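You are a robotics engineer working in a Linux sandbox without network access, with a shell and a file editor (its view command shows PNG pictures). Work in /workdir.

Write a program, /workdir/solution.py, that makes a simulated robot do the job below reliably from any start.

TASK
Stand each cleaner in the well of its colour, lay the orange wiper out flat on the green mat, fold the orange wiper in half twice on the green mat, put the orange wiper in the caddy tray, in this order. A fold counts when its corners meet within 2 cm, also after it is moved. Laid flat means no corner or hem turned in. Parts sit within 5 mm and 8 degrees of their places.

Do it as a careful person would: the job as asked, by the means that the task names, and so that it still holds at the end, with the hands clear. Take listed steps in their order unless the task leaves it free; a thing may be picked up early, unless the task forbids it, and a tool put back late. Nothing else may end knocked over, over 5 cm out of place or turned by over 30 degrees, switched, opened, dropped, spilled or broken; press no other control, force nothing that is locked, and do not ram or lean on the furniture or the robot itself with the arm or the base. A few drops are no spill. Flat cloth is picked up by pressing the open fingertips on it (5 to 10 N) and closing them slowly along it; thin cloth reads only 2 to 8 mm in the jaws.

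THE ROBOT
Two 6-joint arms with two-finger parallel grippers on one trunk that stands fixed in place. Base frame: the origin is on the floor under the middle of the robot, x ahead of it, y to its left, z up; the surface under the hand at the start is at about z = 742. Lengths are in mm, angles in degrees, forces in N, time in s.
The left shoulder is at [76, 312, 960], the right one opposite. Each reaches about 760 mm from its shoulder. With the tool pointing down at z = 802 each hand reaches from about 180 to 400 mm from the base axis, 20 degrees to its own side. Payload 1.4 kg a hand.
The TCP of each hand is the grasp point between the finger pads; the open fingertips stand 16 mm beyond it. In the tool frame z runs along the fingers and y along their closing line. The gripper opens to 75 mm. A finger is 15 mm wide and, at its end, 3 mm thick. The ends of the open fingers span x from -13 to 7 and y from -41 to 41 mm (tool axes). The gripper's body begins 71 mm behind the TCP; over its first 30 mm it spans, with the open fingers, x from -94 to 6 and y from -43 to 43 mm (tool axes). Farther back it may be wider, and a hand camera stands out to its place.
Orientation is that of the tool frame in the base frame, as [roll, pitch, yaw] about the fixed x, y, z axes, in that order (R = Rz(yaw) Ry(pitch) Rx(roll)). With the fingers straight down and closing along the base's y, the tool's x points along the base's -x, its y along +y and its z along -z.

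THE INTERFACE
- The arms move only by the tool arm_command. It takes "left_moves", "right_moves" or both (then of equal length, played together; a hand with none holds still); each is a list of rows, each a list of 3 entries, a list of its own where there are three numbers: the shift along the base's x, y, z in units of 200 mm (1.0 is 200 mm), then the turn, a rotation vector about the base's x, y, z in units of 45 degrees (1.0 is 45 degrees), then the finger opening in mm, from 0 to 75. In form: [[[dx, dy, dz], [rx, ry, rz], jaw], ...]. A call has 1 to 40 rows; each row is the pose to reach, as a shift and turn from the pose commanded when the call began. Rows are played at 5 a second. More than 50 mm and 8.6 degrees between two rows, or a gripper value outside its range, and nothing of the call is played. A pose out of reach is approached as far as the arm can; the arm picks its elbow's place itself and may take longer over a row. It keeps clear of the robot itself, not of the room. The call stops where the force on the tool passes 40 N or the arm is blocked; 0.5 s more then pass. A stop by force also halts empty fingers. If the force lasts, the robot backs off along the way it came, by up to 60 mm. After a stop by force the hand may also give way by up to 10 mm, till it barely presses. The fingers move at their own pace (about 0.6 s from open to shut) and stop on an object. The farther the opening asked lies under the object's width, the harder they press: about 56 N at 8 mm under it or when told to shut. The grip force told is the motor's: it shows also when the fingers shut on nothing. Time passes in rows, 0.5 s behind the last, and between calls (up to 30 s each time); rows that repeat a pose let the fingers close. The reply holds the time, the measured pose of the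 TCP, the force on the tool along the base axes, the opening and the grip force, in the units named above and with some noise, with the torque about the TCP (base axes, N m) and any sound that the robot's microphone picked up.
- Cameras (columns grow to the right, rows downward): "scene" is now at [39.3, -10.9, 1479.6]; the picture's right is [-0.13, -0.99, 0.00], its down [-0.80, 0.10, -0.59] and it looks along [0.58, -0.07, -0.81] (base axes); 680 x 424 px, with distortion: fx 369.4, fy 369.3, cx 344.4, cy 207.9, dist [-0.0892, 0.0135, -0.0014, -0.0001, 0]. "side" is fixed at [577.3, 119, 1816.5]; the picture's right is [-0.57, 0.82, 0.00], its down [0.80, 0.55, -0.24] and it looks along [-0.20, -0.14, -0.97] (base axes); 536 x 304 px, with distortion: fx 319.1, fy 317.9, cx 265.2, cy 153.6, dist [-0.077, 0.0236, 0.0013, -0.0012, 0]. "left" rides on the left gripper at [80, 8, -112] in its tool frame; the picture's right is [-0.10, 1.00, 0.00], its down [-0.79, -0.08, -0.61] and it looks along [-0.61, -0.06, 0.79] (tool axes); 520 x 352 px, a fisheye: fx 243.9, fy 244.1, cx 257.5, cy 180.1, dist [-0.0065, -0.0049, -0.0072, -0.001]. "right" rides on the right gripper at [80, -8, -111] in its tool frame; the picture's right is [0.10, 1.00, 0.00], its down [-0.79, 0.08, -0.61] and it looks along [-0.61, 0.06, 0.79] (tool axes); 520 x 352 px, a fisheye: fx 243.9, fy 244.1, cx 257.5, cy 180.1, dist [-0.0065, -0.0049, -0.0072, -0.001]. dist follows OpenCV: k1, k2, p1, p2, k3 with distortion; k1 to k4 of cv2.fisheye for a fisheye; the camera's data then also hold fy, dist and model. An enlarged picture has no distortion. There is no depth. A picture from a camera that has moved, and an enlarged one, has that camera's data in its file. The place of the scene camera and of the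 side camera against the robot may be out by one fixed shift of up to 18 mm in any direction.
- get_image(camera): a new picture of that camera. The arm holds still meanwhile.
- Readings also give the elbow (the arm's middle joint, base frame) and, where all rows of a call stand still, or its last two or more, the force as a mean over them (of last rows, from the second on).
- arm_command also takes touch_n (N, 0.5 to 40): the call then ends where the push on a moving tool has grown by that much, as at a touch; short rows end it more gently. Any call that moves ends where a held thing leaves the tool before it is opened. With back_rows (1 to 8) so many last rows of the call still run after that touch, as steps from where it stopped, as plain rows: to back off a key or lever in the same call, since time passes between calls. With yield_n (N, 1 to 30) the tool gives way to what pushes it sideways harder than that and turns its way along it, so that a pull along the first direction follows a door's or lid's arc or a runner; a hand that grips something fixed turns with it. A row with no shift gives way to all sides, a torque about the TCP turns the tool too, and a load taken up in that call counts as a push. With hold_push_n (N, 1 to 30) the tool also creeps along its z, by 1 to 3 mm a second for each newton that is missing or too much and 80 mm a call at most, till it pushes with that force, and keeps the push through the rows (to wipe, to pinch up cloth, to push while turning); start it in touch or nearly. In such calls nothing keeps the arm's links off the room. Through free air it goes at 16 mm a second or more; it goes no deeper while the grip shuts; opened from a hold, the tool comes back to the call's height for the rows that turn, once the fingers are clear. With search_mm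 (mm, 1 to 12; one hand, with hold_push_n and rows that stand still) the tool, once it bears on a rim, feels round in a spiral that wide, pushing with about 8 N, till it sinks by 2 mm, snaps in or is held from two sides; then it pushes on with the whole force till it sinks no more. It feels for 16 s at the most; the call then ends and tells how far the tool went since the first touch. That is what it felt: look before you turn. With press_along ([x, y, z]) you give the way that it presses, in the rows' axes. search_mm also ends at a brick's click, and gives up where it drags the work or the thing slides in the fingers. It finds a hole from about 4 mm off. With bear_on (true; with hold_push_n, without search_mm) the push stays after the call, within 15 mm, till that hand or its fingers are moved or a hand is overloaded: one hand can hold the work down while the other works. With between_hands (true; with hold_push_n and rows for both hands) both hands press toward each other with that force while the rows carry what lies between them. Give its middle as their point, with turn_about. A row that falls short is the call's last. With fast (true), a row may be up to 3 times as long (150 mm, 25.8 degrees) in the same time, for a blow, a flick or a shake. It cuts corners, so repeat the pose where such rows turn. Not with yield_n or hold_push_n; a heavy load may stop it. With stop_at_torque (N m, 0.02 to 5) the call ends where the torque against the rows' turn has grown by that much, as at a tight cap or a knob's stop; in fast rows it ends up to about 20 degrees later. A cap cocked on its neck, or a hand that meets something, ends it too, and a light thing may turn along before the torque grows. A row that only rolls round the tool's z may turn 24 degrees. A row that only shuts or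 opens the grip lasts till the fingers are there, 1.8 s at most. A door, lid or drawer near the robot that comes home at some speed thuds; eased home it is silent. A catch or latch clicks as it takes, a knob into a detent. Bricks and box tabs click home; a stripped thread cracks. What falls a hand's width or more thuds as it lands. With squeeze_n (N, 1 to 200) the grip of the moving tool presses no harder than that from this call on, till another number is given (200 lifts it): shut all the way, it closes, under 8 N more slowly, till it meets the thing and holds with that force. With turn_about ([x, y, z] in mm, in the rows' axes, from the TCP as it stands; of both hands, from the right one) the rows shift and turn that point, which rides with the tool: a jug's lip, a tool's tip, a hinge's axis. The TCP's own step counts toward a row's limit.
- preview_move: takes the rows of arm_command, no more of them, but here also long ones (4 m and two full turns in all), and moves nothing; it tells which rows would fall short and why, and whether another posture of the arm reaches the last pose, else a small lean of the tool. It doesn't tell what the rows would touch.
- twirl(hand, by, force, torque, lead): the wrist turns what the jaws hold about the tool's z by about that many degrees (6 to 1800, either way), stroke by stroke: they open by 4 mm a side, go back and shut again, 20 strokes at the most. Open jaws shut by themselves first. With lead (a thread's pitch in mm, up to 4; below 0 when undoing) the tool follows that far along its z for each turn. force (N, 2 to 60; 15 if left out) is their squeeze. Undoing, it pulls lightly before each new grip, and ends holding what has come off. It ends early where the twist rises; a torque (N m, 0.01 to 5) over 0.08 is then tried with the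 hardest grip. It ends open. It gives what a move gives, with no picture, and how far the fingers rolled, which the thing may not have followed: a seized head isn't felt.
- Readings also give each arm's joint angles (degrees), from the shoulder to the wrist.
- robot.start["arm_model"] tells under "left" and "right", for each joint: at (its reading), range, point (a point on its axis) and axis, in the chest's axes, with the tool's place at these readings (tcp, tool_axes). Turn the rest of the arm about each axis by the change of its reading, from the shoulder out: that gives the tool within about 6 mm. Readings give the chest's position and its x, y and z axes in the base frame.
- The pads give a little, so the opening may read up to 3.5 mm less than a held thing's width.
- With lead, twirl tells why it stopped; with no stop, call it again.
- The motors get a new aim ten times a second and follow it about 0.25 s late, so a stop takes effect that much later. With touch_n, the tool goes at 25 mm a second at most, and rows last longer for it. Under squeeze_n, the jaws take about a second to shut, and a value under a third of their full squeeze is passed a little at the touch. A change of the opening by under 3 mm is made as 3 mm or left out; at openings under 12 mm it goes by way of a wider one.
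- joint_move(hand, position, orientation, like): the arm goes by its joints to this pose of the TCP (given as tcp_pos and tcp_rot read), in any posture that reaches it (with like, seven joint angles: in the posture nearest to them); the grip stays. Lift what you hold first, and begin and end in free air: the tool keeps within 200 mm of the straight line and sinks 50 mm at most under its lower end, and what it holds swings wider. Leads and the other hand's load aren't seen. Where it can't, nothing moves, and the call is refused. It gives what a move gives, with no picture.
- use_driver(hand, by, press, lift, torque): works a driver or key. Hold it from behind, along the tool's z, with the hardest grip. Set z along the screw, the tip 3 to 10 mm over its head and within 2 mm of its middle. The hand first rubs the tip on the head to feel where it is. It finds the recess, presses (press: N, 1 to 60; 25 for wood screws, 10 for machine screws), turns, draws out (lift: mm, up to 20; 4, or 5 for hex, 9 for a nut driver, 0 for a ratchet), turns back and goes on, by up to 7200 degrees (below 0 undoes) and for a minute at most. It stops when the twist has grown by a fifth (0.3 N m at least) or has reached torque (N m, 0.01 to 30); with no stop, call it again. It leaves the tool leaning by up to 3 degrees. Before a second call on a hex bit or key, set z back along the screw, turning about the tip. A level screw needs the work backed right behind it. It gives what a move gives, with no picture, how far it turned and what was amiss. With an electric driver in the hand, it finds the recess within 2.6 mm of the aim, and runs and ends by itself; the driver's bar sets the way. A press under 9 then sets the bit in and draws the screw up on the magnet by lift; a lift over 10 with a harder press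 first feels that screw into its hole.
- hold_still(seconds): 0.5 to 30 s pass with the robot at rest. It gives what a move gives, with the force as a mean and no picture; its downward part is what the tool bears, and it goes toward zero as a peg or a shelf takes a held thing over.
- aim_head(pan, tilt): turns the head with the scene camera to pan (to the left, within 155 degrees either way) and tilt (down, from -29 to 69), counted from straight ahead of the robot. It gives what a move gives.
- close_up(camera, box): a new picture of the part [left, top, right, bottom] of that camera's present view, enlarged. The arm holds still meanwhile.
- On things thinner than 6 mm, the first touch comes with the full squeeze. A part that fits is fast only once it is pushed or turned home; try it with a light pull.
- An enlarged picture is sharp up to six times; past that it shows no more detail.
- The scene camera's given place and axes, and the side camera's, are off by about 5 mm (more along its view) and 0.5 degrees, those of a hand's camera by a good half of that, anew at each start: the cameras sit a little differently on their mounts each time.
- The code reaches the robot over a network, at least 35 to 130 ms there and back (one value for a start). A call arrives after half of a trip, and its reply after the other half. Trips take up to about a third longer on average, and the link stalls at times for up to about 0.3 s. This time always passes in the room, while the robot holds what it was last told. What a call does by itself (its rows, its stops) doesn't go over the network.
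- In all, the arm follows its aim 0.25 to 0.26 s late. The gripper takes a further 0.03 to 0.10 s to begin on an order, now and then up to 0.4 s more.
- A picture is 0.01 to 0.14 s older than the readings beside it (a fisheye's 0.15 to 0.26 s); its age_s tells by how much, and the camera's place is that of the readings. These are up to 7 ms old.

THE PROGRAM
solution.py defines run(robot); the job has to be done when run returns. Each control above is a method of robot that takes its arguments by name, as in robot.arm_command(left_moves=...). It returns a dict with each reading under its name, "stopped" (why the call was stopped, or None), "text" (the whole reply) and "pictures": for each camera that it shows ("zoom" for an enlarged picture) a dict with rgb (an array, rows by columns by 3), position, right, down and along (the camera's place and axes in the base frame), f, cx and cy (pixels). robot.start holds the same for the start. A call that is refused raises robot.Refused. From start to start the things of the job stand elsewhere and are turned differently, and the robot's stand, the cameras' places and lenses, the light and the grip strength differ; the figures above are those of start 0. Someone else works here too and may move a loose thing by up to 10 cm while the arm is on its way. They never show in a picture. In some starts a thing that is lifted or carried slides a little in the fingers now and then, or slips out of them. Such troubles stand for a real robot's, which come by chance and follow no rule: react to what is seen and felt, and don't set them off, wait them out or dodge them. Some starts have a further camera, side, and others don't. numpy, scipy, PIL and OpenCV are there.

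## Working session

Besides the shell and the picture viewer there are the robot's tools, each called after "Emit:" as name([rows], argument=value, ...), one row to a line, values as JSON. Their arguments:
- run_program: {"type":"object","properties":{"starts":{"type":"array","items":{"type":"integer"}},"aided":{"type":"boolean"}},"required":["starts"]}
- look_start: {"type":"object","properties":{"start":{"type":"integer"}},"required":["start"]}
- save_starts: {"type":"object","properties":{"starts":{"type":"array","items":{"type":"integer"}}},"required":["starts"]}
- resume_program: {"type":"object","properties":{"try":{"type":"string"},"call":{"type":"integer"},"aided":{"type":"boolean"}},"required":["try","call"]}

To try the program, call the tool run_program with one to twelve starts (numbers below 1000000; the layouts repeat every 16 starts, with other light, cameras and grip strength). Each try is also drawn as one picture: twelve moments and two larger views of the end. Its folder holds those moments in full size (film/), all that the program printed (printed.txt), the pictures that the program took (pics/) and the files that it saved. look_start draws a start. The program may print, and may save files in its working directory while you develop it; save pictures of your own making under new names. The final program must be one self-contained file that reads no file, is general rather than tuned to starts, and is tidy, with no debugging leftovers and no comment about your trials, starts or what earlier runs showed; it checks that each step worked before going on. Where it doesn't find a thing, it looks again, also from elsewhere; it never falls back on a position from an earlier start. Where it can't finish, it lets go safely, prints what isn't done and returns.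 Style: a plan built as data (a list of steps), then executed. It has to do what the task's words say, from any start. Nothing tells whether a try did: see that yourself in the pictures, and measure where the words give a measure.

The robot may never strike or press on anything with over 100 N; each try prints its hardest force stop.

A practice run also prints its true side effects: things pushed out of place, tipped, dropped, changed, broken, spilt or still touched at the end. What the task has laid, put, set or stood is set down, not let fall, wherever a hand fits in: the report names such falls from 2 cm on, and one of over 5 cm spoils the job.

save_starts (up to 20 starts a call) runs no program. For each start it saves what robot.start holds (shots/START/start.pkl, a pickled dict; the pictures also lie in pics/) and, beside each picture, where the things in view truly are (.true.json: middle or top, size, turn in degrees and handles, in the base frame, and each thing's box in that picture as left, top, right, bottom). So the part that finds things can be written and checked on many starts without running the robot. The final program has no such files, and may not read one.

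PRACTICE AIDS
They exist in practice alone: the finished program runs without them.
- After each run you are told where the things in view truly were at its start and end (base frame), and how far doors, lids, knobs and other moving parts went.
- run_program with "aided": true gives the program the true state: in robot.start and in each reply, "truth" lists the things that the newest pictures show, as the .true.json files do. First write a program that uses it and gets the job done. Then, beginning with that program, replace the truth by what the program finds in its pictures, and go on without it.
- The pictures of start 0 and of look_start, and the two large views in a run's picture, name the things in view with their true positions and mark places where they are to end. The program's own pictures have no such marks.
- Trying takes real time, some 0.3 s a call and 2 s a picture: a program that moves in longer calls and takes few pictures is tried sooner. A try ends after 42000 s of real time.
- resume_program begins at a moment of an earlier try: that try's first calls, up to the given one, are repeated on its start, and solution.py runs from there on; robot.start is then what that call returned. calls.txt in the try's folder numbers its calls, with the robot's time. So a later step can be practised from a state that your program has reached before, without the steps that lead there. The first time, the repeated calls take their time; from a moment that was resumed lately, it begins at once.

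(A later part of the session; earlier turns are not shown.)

Emit:
run_program(starts=[0,1,2,3,5,8,10,11,12,14,15,9], aided=true)

```text
start 0: the program ran to its end; ended at 178 s after 113 calls; force stops 0; side effects: caddy can is still touched; picture: runs/016_start0/film.png
truly, at the start (base frame, mm): contact cleaner can middle [615.0, 213.0, 802.0], turned 18.0 degrees; alcohol bottle middle [652.0, 84.0, 790.0], turned 108.0 degrees; swab tube middle [548.0, 140.0, 785.0], turned -62.0 degrees; grease pen middle [538.0, 192.0, 795.0], turned -80.0 degrees; orange wiper middle [439.0, -210.0, 762.0], its own corners [[526.0, -153.0, 743.0], [497.0, -240.0, 743.0], [386.0, -220.0, 743.0], [422.0, -128.0, 752.0]], 26% lying open; green mat top [410.0, -145.0, 742.0], turned 90.0 degrees; caddy tray top [344.0, 180.0, 744.0], turned 90.0 degrees; blue lead middle [344.0, 483.0, 743.0]; black lead middle [344.0, 381.0, 743.0]; brown lead middle [344.0, 585.0, 743.0]; blue plug middle [472.0, 459.0, 746.0], turned -90.0 degrees; blue plug middle [472.0, 507.0, 746.0], turned -90.0 degrees; black plug middle [472.0, 405.0, 746.0], turned -90.0 degrees; brown plug middle [472.0, 561.0, 746.0], turned -90.0 degrees; black plug middle [472.0, 357.0, 746.0], turned -90.0 degrees; brown plug middle [472.0, 609.0, 746.0], turned -90.0 degrees
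truly, at the end (base frame, mm): contact cleaner can middle [472.0, 253.0, 864.0], turned -52.0 degrees; alcohol bottle middle [470.0, 197.0, 795.0], turned 50.0 degrees; swab tube middle [469.0, 150.0, 790.0], turned -23.0 degrees; grease pen middle [538.0, 192.0, 795.0], turned -80.0 degrees; orange wiper middle [439.0, -210.0, 762.0], its own corners [[526.0, -153.0, 743.0], [497.0, -240.0, 743.0], [386.0, -220.0, 743.0], [422.0, -128.0, 752.0]], 26% lying open; green mat top [410.0, -145.0, 742.0], turned 90.0 degrees; caddy tray top [340.0, 183.0, 744.0], turned 90.0 degrees; cleaning caddy middle [371.0, 183.0, 759.0], turned -90.0 degrees; black plug middle [472.0, 357.0, 746.0], turned -90.0 degrees; black plug middle [472.0, 405.0, 746.0], turned -90.0 degrees; black lead middle [344.0, 381.0, 743.0]; blue plug middle [472.0, 459.0, 746.0], turned -90.0 degrees; blue work t-shirt middle [424.0, -666.0, 786.0], its own corners (two of the hem, then the upper outer ends) [[523.0, -709.0, 742.0], [490.0, -690.0, 741.0], [521.0, -626.0, 770.0], [520.0, -640.0, 744.0]], the middle of its top edge [365.0, -645.0, 819.0], 12% lying open; blue plug middle [472.0, 507.0, 746.0], turned -90.0 degrees; blue lead middle [344.0, 483.0, 743.0]; brown plug middle [472.0, 561.0, 746.0], turned -90.0 degrees

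start 1: the program ran to its end; ended at 115 s after 68 calls; force stops 0; side effects: caddy bottle is still touched; picture: runs/016_start1/film.png
truly, at the start (base frame, mm): contact cleaner can middle [619.0, -45.0, 802.0], turned 47.0 degrees; alcohol bottle middle [634.0, 82.0, 790.0], turned 151.0 degrees; swab tube middle [627.0, -135.0, 785.0], turned 178.0 degrees; grease pen middle [486.0, 128.0, 795.0], turned -60.0 degrees; orange wiper middle [339.0, -208.0, 759.0], its own corners [[448.0, -200.0, 746.0], [380.0, -253.0, 743.0], [254.0, -195.0, 745.0], [343.0, -118.0, 757.0]], 27% lying open; green mat top [360.0, -245.0, 742.0], turned 90.0 degrees; caddy tray top [294.0, 80.0, 744.0], turned 90.0 degrees; blue lead middle [294.0, 383.0, 743.0]; brown lead middle [294.0, 485.0, 743.0]; blue plug middle [422.0, 407.0, 746.0], turned -90.0 degrees; brown plug middle [422.0, 461.0, 746.0], turned -90.0 degrees; black lead middle [294.0, 281.0, 743.0]; blue plug middle [422.0, 359.0, 746.0], turned -90.0 degrees; brown plug middle [422.0, 509.0, 746.0], turned -90.0 degrees; black plug middle [422.0, 305.0, 746.0], turned -90.0 degrees; black plug middle [422.0, 257.0, 746.0], turned -90.0 degrees
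truly, at the end (base frame, mm): contact cleaner can middle [619.0, -45.0, 802.0], turned 47.0 degrees; alcohol bottle middle [426.0, 83.0, 828.0], turned 160.0 degrees; swab tube middle [627.0, -135.0, 785.0], turned 178.0 degrees; grease pen middle [486.0, 128.0, 795.0], turned -60.0 degrees; orange wiper middle [339.0, -208.0, 759.0], its own corners [[448.0, -200.0, 746.0], [380.0, -253.0, 743.0], [254.0, -195.0, 745.0], [343.0, -118.0, 757.0]], 27% lying open; green mat top [360.0, -245.0, 742.0], turned 90.0 degrees; caddy tray top [294.0, 80.0, 744.0], turned 90.0 degrees; cleaning caddy middle [325.0, 80.0, 759.0], turned -90.0 degrees; black plug middle [422.0, 257.0, 746.0], turned -90.0 degrees; black plug middle [422.0, 305.0, 746.0], turned -90.0 degrees; black lead middle [294.0, 281.0, 743.0]; blue plug middle [422.0, 359.0, 746.0], turned -90.0 degrees; blue plug middle [422.0, 407.0, 746.0], turned -90.0 degrees; blue work t-shirt middle [374.0, -766.0, 786.0], its own corners (two of the hem, then the upper outer ends) [[472.0, -809.0, 742.0], [440.0, -790.0, 741.0], [470.0, -726.0, 770.0], [470.0, -741.0, 744.0]], the middle of its top edge [315.0, -745.0, 819.0], 12% lying open; blue lead middle [294.0, 383.0, 743.0]; brown plug middle [422.0, 461.0, 746.0], turned -90.0 degrees

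start 2: the program ran to its end; ended at 180 s after 112 calls; force stops 0; side effects: caddy bottle is still touched; picture: runs/016_start2/film.png
truly, at the start (base frame, mm): contact cleaner can middle [621.0, 71.0, 802.0], turned 49.0 degrees; alcohol bottle middle [662.0, -186.0, 790.0], turned -121.0 degrees; swab tube middle [610.0, -21.0, 785.0], turned -82.0 degrees; grease pen middle [540.0, 108.0, 795.0], turned -113.0 degrees; orange wiper middle [430.0, -224.0, 759.0], its own corners [[546.0, -219.0, 745.0], [480.0, -278.0, 743.0], [341.0, -205.0, 744.0], [394.0, -110.0, 752.0]], 30% lying open; green mat top [410.0, -245.0, 742.0], turned 90.0 degrees; caddy tray top [344.0, 80.0, 744.0], turned 90.0 degrees; blue lead middle [344.0, 383.0, 743.0]; brown lead middle [344.0, 485.0, 743.0]; black lead middle [344.0, 281.0, 743.0]; blue plug middle [472.0, 407.0, 746.0], turned -90.0 degrees; brown plug middle [472.0, 461.0, 746.0], turned -90.0 degrees; blue plug middle [472.0, 359.0, 746.0], turned -90.0 degrees; brown plug middle [472.0, 509.0, 746.0], turned -90.0 degrees; black plug middle [472.0, 305.0, 746.0], turned -90.0 degrees; black plug middle [472.0, 257.0, 746.0], turned -90.0 degrees
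truly, at the end (base frame, mm): contact cleaner can middle [473.0, 146.0, 807.0], turned 47.0 degrees; alcohol bottle middle [472.0, 92.0, 849.0], turned -42.0 degrees; swab tube middle [467.0, 44.0, 790.0], turned -73.0 degrees; grease pen middle [540.0, 108.0, 795.0], turned -113.0 degrees; orange wiper middle [430.0, -224.0, 759.0], its own corners [[546.0, -219.0, 745.0], [480.0, -278.0, 743.0], [341.0, -205.0, 744.0], [394.0, -110.0, 752.0]], 30% lying open; green mat top [410.0, -245.0, 742.0], turned 90.0 degrees; caddy tray top [340.0, 83.0, 744.0], turned 88.0 degrees; cleaning caddy middle [371.0, 82.0, 759.0], turned -92.0 degrees; black plug middle [472.0, 257.0, 746.0], turned -90.0 degrees; brown lead middle [344.0, 485.0, 743.0]; blue lead middle [344.0, 383.0, 743.0]; black plug middle [472.0, 305.0, 746.0], turned -90.0 degrees; black lead middle [344.0, 281.0, 743.0]; brown plug middle [472.0, 461.0, 746.0], turned -90.0 degrees; brown plug middle [472.0, 509.0, 746.0], turned -90.0 degrees; blue plug middle [472.0, 407.0, 746.0], turned -90.0 degrees

start 3: the program ran to its end; ended at 116 s after 69 calls; force stops 0; side effects: caddy bottle is still touched; picture: runs/016_start3/film.png
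truly, at the start (base frame, mm): contact cleaner can middle [503.0, 42.0, 802.0], turned 78.0 degrees; alcohol bottle middle [603.0, 73.0, 790.0], turned 135.0 degrees; swab tube middle [517.0, 159.0, 785.0], turned -176.0 degrees; grease pen middle [502.0, 112.0, 795.0], turned -76.0 degrees; orange wiper middle [415.0, -214.0, 759.0], its own corners [[509.0, -150.0, 743.0], [477.0, -241.0, 743.0], [357.0, -245.0, 743.0], [383.0, -133.0, 766.0]], 29% lying open; green mat top [360.0, -195.0, 742.0], turned 90.0 degrees; caddy tray top [294.0, 130.0, 744.0], turned 90.0 degrees; blue lead middle [294.0, 433.0, 743.0]; brown lead middle [294.0, 535.0, 743.0]; black lead middle [294.0, 331.0, 743.0]; blue plug middle [422.0, 457.0, 746.0], turned -90.0 degrees; blue plug middle [422.0, 409.0, 746.0], turned -90.0 degrees; brown plug middle [422.0, 511.0, 746.0], turned -90.0 degrees; black plug middle [422.0, 355.0, 746.0], turned -90.0 degrees; brown plug middle [422.0, 559.0, 746.0], turned -90.0 degrees; black plug middle [422.0, 307.0, 746.0], turned -90.0 degrees
truly, at the end (base frame, mm): contact cleaner can middle [503.0, 42.0, 802.0], turned 78.0 degrees; alcohol bottle middle [438.0, 135.0, 829.0], turned 164.0 degrees; swab tube middle [517.0, 159.0, 785.0], turned -176.0 degrees; grease pen middle [502.0, 112.0, 795.0], turned -76.0 degrees; orange wiper middle [415.0, -214.0, 759.0], its own corners [[509.0, -150.0, 743.0], [477.0, -241.0, 743.0], [357.0, -245.0, 743.0], [383.0, -133.0, 766.0]], 29% lying open; green mat top [360.0, -195.0, 742.0], turned 90.0 degrees; caddy tray top [294.0, 130.0, 744.0], turned 90.0 degrees; cleaning caddy middle [325.0, 130.0, 759.0], turned -90.0 degrees; black plug middle [422.0, 307.0, 746.0], turned -90.0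 degrees; black plug middle [422.0, 355.0, 746.0], turned -90.0 degrees; black lead middle [294.0, 331.0, 743.0]; blue plug middle [422.0, 409.0, 746.0], turned -90.0 degrees; blue work t-shirt middle [374.0, -716.0, 786.0], its own corners (two of the hem, then the upper outer ends) [[472.0, -759.0, 742.0], [440.0, -740.0, 741.0], [470.0, -676.0, 770.0], [470.0, -691.0, 744.0]], the middle of its top edge [315.0, -695.0, 819.0], 12% lying open; blue plug middle [422.0, 457.0, 746.0], turned -90.0 degrees; blue lead middle [294.0, 433.0, 743.0]; brown plug middle [422.0, 511.0, 746.0], turned -90.0 degrees

start 5: the program ran to its end; ended at 246 s after 166 calls; force stops 0; side effects: none; picture: runs/016_start5/film.png
truly, at the start (base frame, mm): contact cleaner can middle [640.0, 18.0, 802.0], turned 154.0 degrees; alcohol bottle middle [683.0, 240.0, 790.0], turned -113.0 degrees; swab tube middle [545.0, 165.0, 785.0], turned 22.0 degrees; grease pen middle [657.0, 171.0, 795.0], turned -68.0 degrees; orange wiper middle [361.0, -152.0, 758.0], its own corners [[442.0, -71.0, 743.0], [426.0, -159.0, 743.0], [303.0, -197.0, 743.0], [318.0, -79.0, 757.0]], 27% lying open; green mat top [410.0, -145.0, 742.0], turned 90.0 degrees; caddy tray top [344.0, 180.0, 744.0], turned 90.0 degrees; blue lead middle [344.0, 483.0, 743.0]; black lead middle [344.0, 381.0, 743.0]; brown lead middle [344.0, 585.0, 743.0]; blue plug middle [472.0, 459.0, 746.0], turned -90.0 degrees; blue plug middle [472.0, 507.0, 746.0], turned -90.0 degrees; black plug middle [472.0, 405.0, 746.0], turned -90.0 degrees; brown plug middle [472.0, 561.0, 746.0], turned -90.0 degrees; black plug middle [472.0, 357.0, 746.0], turned -90.0 degrees; brown plug middle [472.0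, 609.0, 746.0], turned -90.0 degrees
truly, at the end (base frame, mm): contact cleaner can middle [693.0, 16.0, 762.0], turned 90.0 degrees; alcohol bottle middle [476.0, 195.0, 795.0], turned 177.0 degrees; swab tube middle [476.0, 148.0, 790.0], turned 22.0 degrees; grease pen middle [476.0, 108.0, 800.0], turned -88.0 degrees; orange wiper middle [361.0, -152.0, 758.0], its own corners [[442.0, -71.0, 743.0], [426.0, -159.0, 743.0], [303.0, -197.0, 743.0], [318.0, -79.0, 757.0]], 27% lying open; green mat top [410.0, -145.0, 742.0], turned 90.0 degrees; caddy tray top [346.0, 181.0, 744.0], turned 90.0 degrees; blue lead middle [344.0, 483.0, 743.0]; brown lead middle [344.0, 585.0, 743.0]; black lead middle [344.0, 381.0, 743.0]; blue plug middle [472.0, 507.0, 746.0], turned -90.0 degrees; blue plug middle [472.0, 459.0, 746.0], turned -90.0 degrees; blue work t-shirt middle [424.0, -666.0, 786.0], its own corners (two of the hem, then the upper outer ends) [[523.0, -709.0, 742.0], [490.0, -690.0, 741.0], [521.0, -626.0, 770.0], [520.0, -640.0, 744.0]], the middle of its top edge [365.0, -645.0, 819.0], 12% lying open; brown plug middle [472.0, 561.0, 746.0], turned -90.0 degrees; black plug middle [472.0, 405.0, 746.0], turned -90.0 degrees; brown plug middle [472.0, 609.0, 746.0], turned -90.0 degrees

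start 8: the program ran to its end; ended at 209 s after 155 calls; force stops 0; side effects: caddy can is still touched; picture: runs/016_start8/film.png
truly, at the start (base frame, mm): contact cleaner can middle [688.0, 130.0, 802.0], turned 134.0 degrees; alcohol bottle middle [607.0, 212.0, 790.0], turned -26.0 degrees; swab tube middle [502.0, 162.0, 785.0], turned -116.0 degrees; grease pen middle [617.0, 310.0, 795.0], turned -88.0 degrees; orange wiper middle [334.0, -63.0, 764.0], its own corners [[382.0, 26.0, 750.0], [389.0, -71.0, 743.0], [308.0, -124.0, 743.0], [319.0, 15.0, 789.0]], 21% lying open; green mat top [360.0, -95.0, 742.0], turned 90.0 degrees; caddy tray top [294.0, 230.0, 744.0], turned 90.0 degrees; cleaning caddy middle [325.0, 230.0, 759.0], turned -90.0 degrees; black plug middle [422.0, 407.0, 746.0], turned -90.0 degrees; black lead middle [294.0, 431.0, 743.0]; black plug middle [422.0, 455.0, 746.0], turned -90.0 degrees; blue plug middle [422.0, 509.0, 746.0], turned -90.0 degrees; blue lead middle [294.0, 533.0, 743.0]; blue plug middle [422.0, 557.0, 746.0], turned -90.0 degrees; brown plug middle [422.0, 611.0, 746.0], turned -90.0 degrees; brown lead middle [294.0, 635.0, 743.0]
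truly, at the end (base frame, mm): contact cleaner can middle [422.0, 304.0, 841.0], turned 82.0 degrees; alcohol bottle middle [423.0, 245.0, 795.0], turned -105.0 degrees; swab tube middle [423.0, 200.0, 790.0], turned -106.0 degrees; grease pen middle [424.0, 159.0, 800.0], turned -106.0 degrees; orange wiper middle [334.0, -63.0, 764.0], its own corners [[382.0, 26.0, 750.0], [389.0, -71.0, 743.0], [308.0, -124.0, 743.0], [319.0, 15.0, 789.0]], 21% lying open; green mat top [360.0, -95.0, 742.0], turned 90.0 degrees; caddy tray top [293.0, 230.0, 744.0], turned 91.0 degrees; cleaning caddy middle [324.0, 231.0, 759.0], turned -89.0 degrees; black plug middle [422.0, 407.0, 746.0], turned -90.0 degrees; black plug middle [422.0, 455.0, 746.0], turned -90.0 degrees; black lead middle [294.0, 431.0, 743.0]; blue work t-shirt middle [374.0, -616.0, 786.0], its own corners (two of the hem, then the upper outer ends) [[472.0, -659.0, 742.0], [440.0, -640.0, 741.0], [471.0, -576.0, 770.0], [470.0, -591.0, 744.0]], the middle of its top edge [315.0, -595.0, 819.0], 12% lying open; blue plug middle [422.0, 509.0, 746.0], turned -90.0 degrees; blue plug middle [422.0, 557.0, 746.0], turned -90.0 degrees; blue lead middle [294.0, 533.0, 743.0]; brown plug middle [422.0, 611.0, 746.0], turned -90.0 degrees

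start 10: the program ran to its end; ended at 73 s after 54 calls; force stops 1, the hardest at 43 N; side effects: none; picture: runs/016_start10/film.png
truly, at the start (base frame, mm): contact cleaner can middle [686.0, -32.0, 802.0], turned 31.0 degrees; alcohol bottle middle [717.0, 133.0, 790.0], turned -144.0 degrees; swab tube middle [542.0, 122.0, 785.0], turned -55.0 degrees; grease pen middle [527.0, 226.0, 795.0], turned -98.0 degrees; orange wiper middle [358.0, -252.0, 759.0], its own corners [[478.0, -240.0, 743.0], [410.0, -305.0, 743.0], [278.0, -251.0, 743.0], [297.0, -155.0, 743.0]], 29% lying open; green mat top [360.0, -195.0, 742.0], turned 90.0 degrees; caddy tray top [294.0, 130.0, 744.0], turned 90.0 degrees; blue lead middle [294.0, 433.0, 743.0]; brown lead middle [294.0, 535.0, 743.0]; black lead middle [294.0, 331.0, 743.0]; blue plug middle [422.0, 457.0, 746.0], turned -90.0 degrees; blue plug middle [422.0, 409.0, 746.0], turned -90.0 degrees; brown plug middle [422.0, 511.0, 746.0], turned -90.0 degrees; black plug middle [422.0, 355.0, 746.0], turned -90.0 degrees; brown plug middle [422.0, 559.0, 746.0], turned -90.0 degrees; black plug middle [422.0, 307.0, 746.0], turned -90.0 degrees
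truly, at the end (base frame, mm): contact cleaner can middle [686.0, -32.0, 802.0], turned 31.0 degrees; alcohol bottle middle [718.0, 144.0, 790.0], turned -137.0 degrees; swab tube middle [542.0, 122.0, 785.0], turned -55.0 degrees; grease pen middle [527.0, 226.0, 795.0], turned -98.0 degrees; orange wiper middle [358.0, -252.0, 759.0], its own corners [[478.0, -240.0, 743.0], [410.0, -305.0, 743.0], [278.0, -251.0, 743.0], [297.0, -155.0, 743.0]], 29% lying open; green mat top [360.0, -195.0, 742.0], turned 90.0 degrees; caddy tray top [294.0, 130.0, 744.0], turned 90.0 degrees; black plug middle [422.0, 307.0, 746.0], turned -90.0 degrees; blue work t-shirt middle [374.0, -716.0, 786.0], its own corners (two of the hem, then the upper outer ends) [[472.0, -759.0, 742.0], [440.0, -740.0, 741.0], [470.0, -676.0, 770.0], [470.0, -691.0, 744.0]], the middle of its top edge [315.0, -695.0, 819.0], 12% lying open; black plug middle [422.0, 355.0, 746.0], turned -90.0 degrees; blue plug middle [422.0, 409.0, 746.0], turned -90.0 degrees; blue plug middle [422.0, 457.0, 746.0], turned -90.0 degrees; cleaning caddy middle [325.0, 130.0, 759.0], turned -90.0 degrees; brown plug middle [422.0, 511.0, 746.0], turned -90.0 degrees; black lead middle [294.0, 331.0, 743.0]; brown plug middle [422.0, 559.0, 746.0], turned -90.0 degrees

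start 11: the program ran to its end; ended at 187 s after 139 calls; force stops 0; side effects: caddy can is still touched; picture: runs/016_start11/film.png
truly, at the start (base frame, mm): contact cleaner can middle [611.0, 264.0, 802.0], turned -97.0 degrees; alcohol bottle middle [505.0, 226.0, 790.0], turned -3.0 degrees; swab tube middle [613.0, 140.0, 785.0], turned 56.0 degrees; grease pen middle [596.0, 347.0, 795.0], turned -112.0 degrees; orange wiper middle [417.0, -51.0, 760.0], its own corners [[508.0, -3.0, 756.0], [471.0, -87.0, 743.0], [354.0, -55.0, 743.0], [382.0, 34.0, 744.0]], 23% lying open; green mat top [360.0, -45.0, 742.0], turned 90.0 degrees; caddy tray top [294.0, 280.0, 744.0], turned 90.0 degrees; black lead middle [294.0, 481.0, 743.0]; blue lead middle [294.0, 583.0, 743.0]; brown lead middle [294.0, 685.0, 743.0]; black plug middle [422.0, 505.0, 746.0], turned -90.0 degrees; blue plug middle [422.0, 559.0, 746.0], turned -90.0 degrees; black plug middle [422.0, 457.0, 746.0], turned -90.0 degrees; blue plug middle [422.0, 607.0, 746.0], turned -90.0 degrees; brown plug middle [422.0, 661.0, 746.0], turned -90.0 degrees; cleaning caddy middle [325.0, 280.0, 759.0], turned -90.0 degrees
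truly, at the end (base frame, mm): contact cleaner can middle [426.0, 341.0, 864.0], turned -28.0 degrees; alcohol bottle middle [423.0, 295.0, 795.0], turned 97.0 degrees; swab tube middle [424.0, 247.0, 790.0], turned -23.0 degrees; grease pen middle [425.0, 207.0, 800.0], turned -123.0 degrees; orange wiper middle [417.0, -51.0, 760.0], its own corners [[508.0, -3.0, 756.0], [471.0, -87.0, 743.0], [354.0, -55.0, 743.0], [382.0, 34.0, 744.0]], 23% lying open; green mat top [360.0, -45.0, 742.0], turned 90.0 degrees; caddy tray top [294.0, 280.0, 744.0], turned 90.0 degrees; cleaning caddy middle [325.0, 280.0, 759.0], turned -90.0 degrees; black plug middle [422.0, 457.0, 746.0], turned -90.0 degrees; blue work t-shirt middle [374.0, -566.0, 786.0], its own corners (two of the hem, then the upper outer ends) [[472.0, -609.0, 742.0], [440.0, -590.0, 741.0], [470.0, -526.0, 770.0], [470.0, -541.0, 744.0]], the middle of its top edge [315.0, -545.0, 819.0], 12% lying open; black plug middle [422.0, 505.0, 746.0], turned -90.0 degrees; black lead middle [294.0, 481.0, 743.0]; blue plug middle [422.0, 559.0, 746.0], turned -90.0 degrees; blue plug middle [422.0, 607.0, 746.0], turned -90.0 degrees; blue lead middle [294.0, 583.0, 743.0]; brown plug middle [422.0, 661.0, 746.0], turned -90.0 degrees

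start 12: the program ran to its end; ended at 236 s after 155 calls; force stops 0; side effects: none; picture: runs/016_start12/film.png
truly, at the start (base frame, mm): contact cleaner can middle [498.0, 244.0, 802.0], turned 94.0 degrees; alcohol bottle middle [670.0, 160.0, 790.0], turned -174.0 degrees; swab tube middle [612.0, 35.0, 785.0], turned -156.0 degrees; grease pen middle [600.0, 335.0, 795.0], turned -63.0 degrees; orange wiper middle [363.0, -74.0, 764.0], its own corners [[449.0, -60.0, 753.0], [394.0, -117.0, 743.0], [321.0, -111.0, 773.0], [349.0, 18.0, 743.0]], 22% lying open; green mat top [360.0, -45.0, 742.0], turned 90.0 degrees; caddy tray top [294.0, 280.0, 744.0], turned 90.0 degrees; cleaning caddy middle [325.0, 280.0, 759.0], turned -90.0 degrees; black lead middle [294.0, 481.0, 743.0]; black plug middle [422.0, 457.0, 746.0], turned -90.0 degrees; black plug middle [422.0, 505.0, 746.0], turned -90.0 degrees; blue plug middle [422.0, 559.0, 746.0], turned -90.0 degrees; blue lead middle [294.0, 583.0, 743.0]; blue plug middle [422.0, 607.0, 746.0], turned -90.0 degrees
truly, at the end (base frame, mm): contact cleaner can middle [426.0, 347.0, 807.0], turned 164.0 degrees; alcohol bottle middle [427.0, 292.0, 795.0], turned 110.0 degrees; swab tube middle [426.0, 245.0, 790.0], turned 154.0 degrees; grease pen middle [427.0, 205.0, 800.0], turned -63.0 degrees; orange wiper middle [363.0, -74.0, 764.0], its own corners [[449.0, -60.0, 753.0], [394.0, -117.0, 743.0], [321.0, -111.0, 773.0], [349.0, 18.0, 743.0]], 22% lying open; green mat top [360.0, -45.0, 742.0], turned 90.0 degrees; caddy tray top [297.0, 279.0, 744.0], turned 90.0 degrees; blue work t-shirt middle [374.0, -566.0, 786.0], its own corners (two of the hem, then the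 upper outer ends) [[472.0, -609.0, 742.0], [440.0, -590.0, 741.0], [470.0, -526.0, 770.0], [470.0, -541.0, 744.0]], the middle of its top edge [315.0, -545.0, 819.0], 12% lying open; black lead middle [294.0, 481.0, 743.0]; blue lead middle [294.0, 583.0, 743.0]; black plug middle [422.0, 505.0, 746.0], turned -90.0 degrees; black plug middle [422.0, 457.0, 746.0], turned -90.0 degrees; blue plug middle [422.0, 559.0, 746.0], turned -90.0 degrees; blue plug middle [422.0, 607.0, 746.0], turned -90.0 degrees; brown lead middle [294.0, 685.0, 743.0]; brown plug middle [422.0, 661.0, 746.0], turned -90.0 degrees

start 14: the program ran to its end; ended at 113 s after 65 calls; force stops 0; side effects: caddy bottle is still touched; picture: runs/016_start14/film.png
truly, at the start (base frame, mm): contact cleaner can middle [682.0, 131.0, 802.0], turned 47.0 degrees; alcohol bottle middle [740.0, 215.0, 790.0], turned 22.0 degrees; swab tube middle [551.0, 196.0, 785.0], turned 41.0 degrees; grease pen middle [540.0, 322.0, 795.0], turned -89.0 degrees; orange wiper middle [376.0, -100.0, 767.0], its own corners [[460.0, -80.0, 743.0], [405.0, -141.0, 743.0], [326.0, -117.0, 778.0], [401.0, -23.0, 752.0]], 18% lying open; green mat top [410.0, -95.0, 742.0], turned 90.0 degrees; caddy tray top [344.0, 230.0, 744.0], turned 90.0 degrees; cleaning caddy middle [375.0, 230.0, 759.0], turned -90.0 degrees; black lead middle [344.0, 431.0, 743.0]; black plug middle [472.0, 407.0, 746.0], turned -90.0 degrees; black plug middle [472.0, 455.0, 746.0], turned -90.0 degrees; blue plug middle [472.0, 509.0, 746.0], turned -90.0 degrees; blue lead middle [344.0, 533.0, 743.0]; blue plug middle [472.0, 557.0, 746.0], turned -90.0 degrees
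truly, at the end (base frame, mm): contact cleaner can middle [682.0, 131.0, 802.0], turned 47.0 degrees; alcohol bottle middle [485.0, 233.0, 828.0], turned 33.0 degrees; swab tube middle [551.0, 196.0, 785.0], turned 41.0 degrees; grease pen middle [540.0, 322.0, 795.0], turned -89.0 degrees; orange wiper middle [376.0, -100.0, 767.0], its own corners [[460.0, -80.0, 743.0], [405.0, -141.0, 743.0], [326.0, -117.0, 778.0], [401.0, -23.0, 752.0]], 18% lying open; green mat top [410.0, -95.0, 742.0], turned 90.0 degrees; caddy tray top [344.0, 230.0, 744.0], turned 90.0 degrees; cleaning caddy middle [375.0, 230.0, 759.0], turned -90.0 degrees; black plug middle [472.0, 407.0, 746.0], turned -90.0 degrees; black plug middle [472.0, 455.0, 746.0], turned -90.0 degrees; blue work t-shirt middle [424.0, -616.0, 786.0], its own corners (two of the hem, then the upper outer ends) [[522.0, -659.0, 742.0], [490.0, -640.0, 741.0], [520.0, -576.0, 770.0], [520.0, -591.0, 744.0]], the middle of its top edge [365.0, -595.0, 819.0], 12% lying open; black lead middle [344.0, 431.0, 743.0]; blue plug middle [472.0, 509.0, 746.0], turned -90.0 degrees; blue plug middle [472.0, 557.0, 746.0], turned -90.0 degrees; blue lead middle [344.0, 533.0, 743.0]; brown plug middle [472.0, 611.0, 746.0], turned -90.0 degrees

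start 15: the program ran to its end; ended at 223 s after 154 calls; force stops 0; side effects: caddy pen is still touched; picture: runs/016_start15/film.png
truly, at the start (base frame, mm): contact cleaner can middle [671.0, -37.0, 802.0], turned -24.0 degrees; alcohol bottle middle [626.0, 198.0, 790.0], turned -37.0 degrees; swab tube middle [544.0, 136.0, 785.0], turned -111.0 degrees; grease pen middle [565.0, 223.0, 795.0], turned -104.0 degrees; orange wiper middle [406.0, -109.0, 761.0], its own corners [[489.0, -46.0, 745.0], [456.0, -137.0, 743.0], [335.0, -127.0, 743.0], [428.0, -26.0, 774.0]], 23% lying open; green mat top [410.0, -145.0, 742.0], turned 90.0 degrees; caddy tray top [344.0, 180.0, 744.0], turned 90.0 degrees; blue lead middle [344.0, 483.0, 743.0]; black lead middle [344.0, 381.0, 743.0]; brown lead middle [344.0, 585.0, 743.0]; blue plug middle [472.0, 459.0, 746.0], turned -90.0 degrees; blue plug middle [472.0, 507.0, 746.0], turned -90.0 degrees; black plug middle [472.0, 405.0, 746.0], turned -90.0 degrees; brown plug middle [472.0, 561.0, 746.0], turned -90.0 degrees; black plug middle [472.0, 357.0, 746.0], turned -90.0 degrees; cleaning caddy middle [375.0, 180.0, 759.0], turned -90.0 degrees
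truly, at the end (base frame, mm): contact cleaner can middle [470.0, 249.0, 807.0], turned -61.0 degrees; alcohol bottle middle [469.0, 195.0, 795.0], turned -107.0 degrees; swab tube middle [468.0, 148.0, 790.0], turned -112.0 degrees; grease pen middle [464.0, 107.0, 849.0], turned 176.0 degrees; orange wiper middle [406.0, -109.0, 761.0], its own corners [[489.0, -46.0, 745.0], [456.0, -137.0, 743.0], [335.0, -127.0, 743.0], [428.0, -26.0, 774.0]], 23% lying open; green mat top [410.0, -145.0, 742.0], turned 90.0 degrees; caddy tray top [340.0, 183.0, 744.0], turned 90.0 degrees; cleaning caddy middle [371.0, 182.0, 759.0], turned -90.0 degrees; black plug middle [472.0, 357.0, 746.0], turned -90.0 degrees; blue work t-shirt middle [424.0, -666.0, 786.0], its own corners (two of the hem, then the upper outer ends) [[522.0, -709.0, 742.0], [490.0, -690.0, 741.0], [520.0, -626.0, 770.0], [520.0, -641.0, 744.0]], the middle of its top edge [365.0, -645.0, 819.0], 12% lying open; black plug middle [472.0, 405.0, 746.0], turned -90.0 degrees; black lead middle [344.0, 381.0, 743.0]; blue plug middle [472.0, 459.0, 746.0], turned -90.0 degrees; blue lead middle [344.0, 483.0, 743.0]; blue plug middle [472.0, 507.0, 746.0], turned -90.0 degrees

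start 9: the program ran to its end; ended at 150 s after 102 calls; force stops 0; side effects: caddy bottle is still touched; picture: runs/016_start9/film.png
truly, at the start (base frame, mm): contact cleaner can middle [624.0, 85.0, 802.0], turned 12.0 degrees; alcohol bottle middle [555.0, 56.0, 790.0], turned 8.0 degrees; swab tube middle [574.0, 169.0, 785.0], turned -34.0 degrees; grease pen middle [667.0, 160.0, 795.0], turned -120.0 degrees; orange wiper middle [423.0, -177.0, 762.0], its own corners [[484.0, -103.0, 751.0], [480.0, -197.0, 743.0], [365.0, -209.0, 743.0], [421.0, -99.0, 752.0]], 22% lying open; green mat top [410.0, -195.0, 742.0], turned 90.0 degrees; caddy tray top [344.0, 130.0, 744.0], turned 90.0 degrees; blue lead middle [344.0, 433.0, 743.0]; brown lead middle [344.0, 535.0, 743.0]; black lead middle [344.0, 331.0, 743.0]; blue plug middle [472.0, 457.0, 746.0], turned -90.0 degrees; blue plug middle [472.0, 409.0, 746.0], turned -90.0 degrees; brown plug middle [472.0, 511.0, 746.0], turned -90.0 degrees; black plug middle [472.0, 355.0, 746.0], turned -90.0 degrees; brown plug middle [472.0, 559.0, 746.0], turned -90.0 degrees; black plug middle [472.0, 307.0, 746.0], turned -90.0 degrees
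truly, at the end (base frame, mm): contact cleaner can middle [624.0, 85.0, 802.0], turned 12.0 degrees; alcohol bottle middle [483.0, 141.0, 828.0], turned -31.0 degrees; swab tube middle [574.0, 169.0, 785.0], turned -34.0 degrees; grease pen middle [475.0, 56.0, 800.0], turned -121.0 degrees; orange wiper middle [423.0, -177.0, 762.0], its own corners [[484.0, -103.0, 751.0], [480.0, -197.0, 743.0], [365.0, -209.0, 743.0], [421.0, -99.0, 752.0]], 22% lying open; green mat top [410.0, -195.0, 742.0], turned 90.0 degrees; caddy tray top [344.0, 129.0, 744.0], turned 90.0 degrees; cleaning caddy middle [375.0, 129.0, 759.0], turned -90.0 degrees; black plug middle [472.0, 307.0, 746.0], turned -90.0 degrees; black plug middle [472.0, 355.0, 746.0], turned -90.0 degrees; black lead middle [344.0, 331.0, 743.0]; blue plug middle [472.0, 409.0, 746.0], turned -90.0 degrees; blue work t-shirt middle [424.0, -716.0, 786.0], its own corners (two of the hem, then the upper outer ends) [[522.0, -759.0, 742.0], [490.0, -740.0, 741.0], [520.0, -676.0, 770.0], [520.0, -691.0, 744.0]], the middle of its top edge [365.0, -695.0, 819.0], 12% lying open; blue plug middle [472.0, 457.0, 746.0], turned -90.0 degrees; blue lead middle [344.0, 433.0, 743.0]; brown plug middle [472.0, 511.0, 746.0], turned -90.0 degrees
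```

```bash
cd /workdir && wc -l src/*.py dev/*.py
```

```text
   255 src/10_geometry.py
   184 src/20_rig.py
    76 src/30_vision.py
   157 src/40_bench.py
   329 src/50_cleaners.py
   156 src/60_cloth.py
    18 dev/calfit.py
    50 dev/calfit2.py
    46 dev/calfit3.py
    21 dev/calfit4.py
    11 dev/capcheck.py
    32 dev/common.py
    63 dev/devtools.py
    23 dev/dims.py
     4 dev/ed.py
    74 dev/expA.py
    23 dev/expB.py
    44 dev/expC.py
    36 dev/expD.py
    31 dev/expE.py
    72 dev/expF.py
   101 dev/expG.py
    17 dev/expH.py
    16 dev/expI.py
    21 dev/fake.py
    19 dev/gm.py
    89 dev/lib0.py
    34 dev/matsize.py
    12 dev/pinches.py
    19 dev/plancheck.py
    44 dev/poseerr.py
    29 dev/setup.py
  1157 dev/sol.py
    29 dev/strip.py
    13 dev/surveycheck.py
    10 dev/trials.py
  3315 total
```

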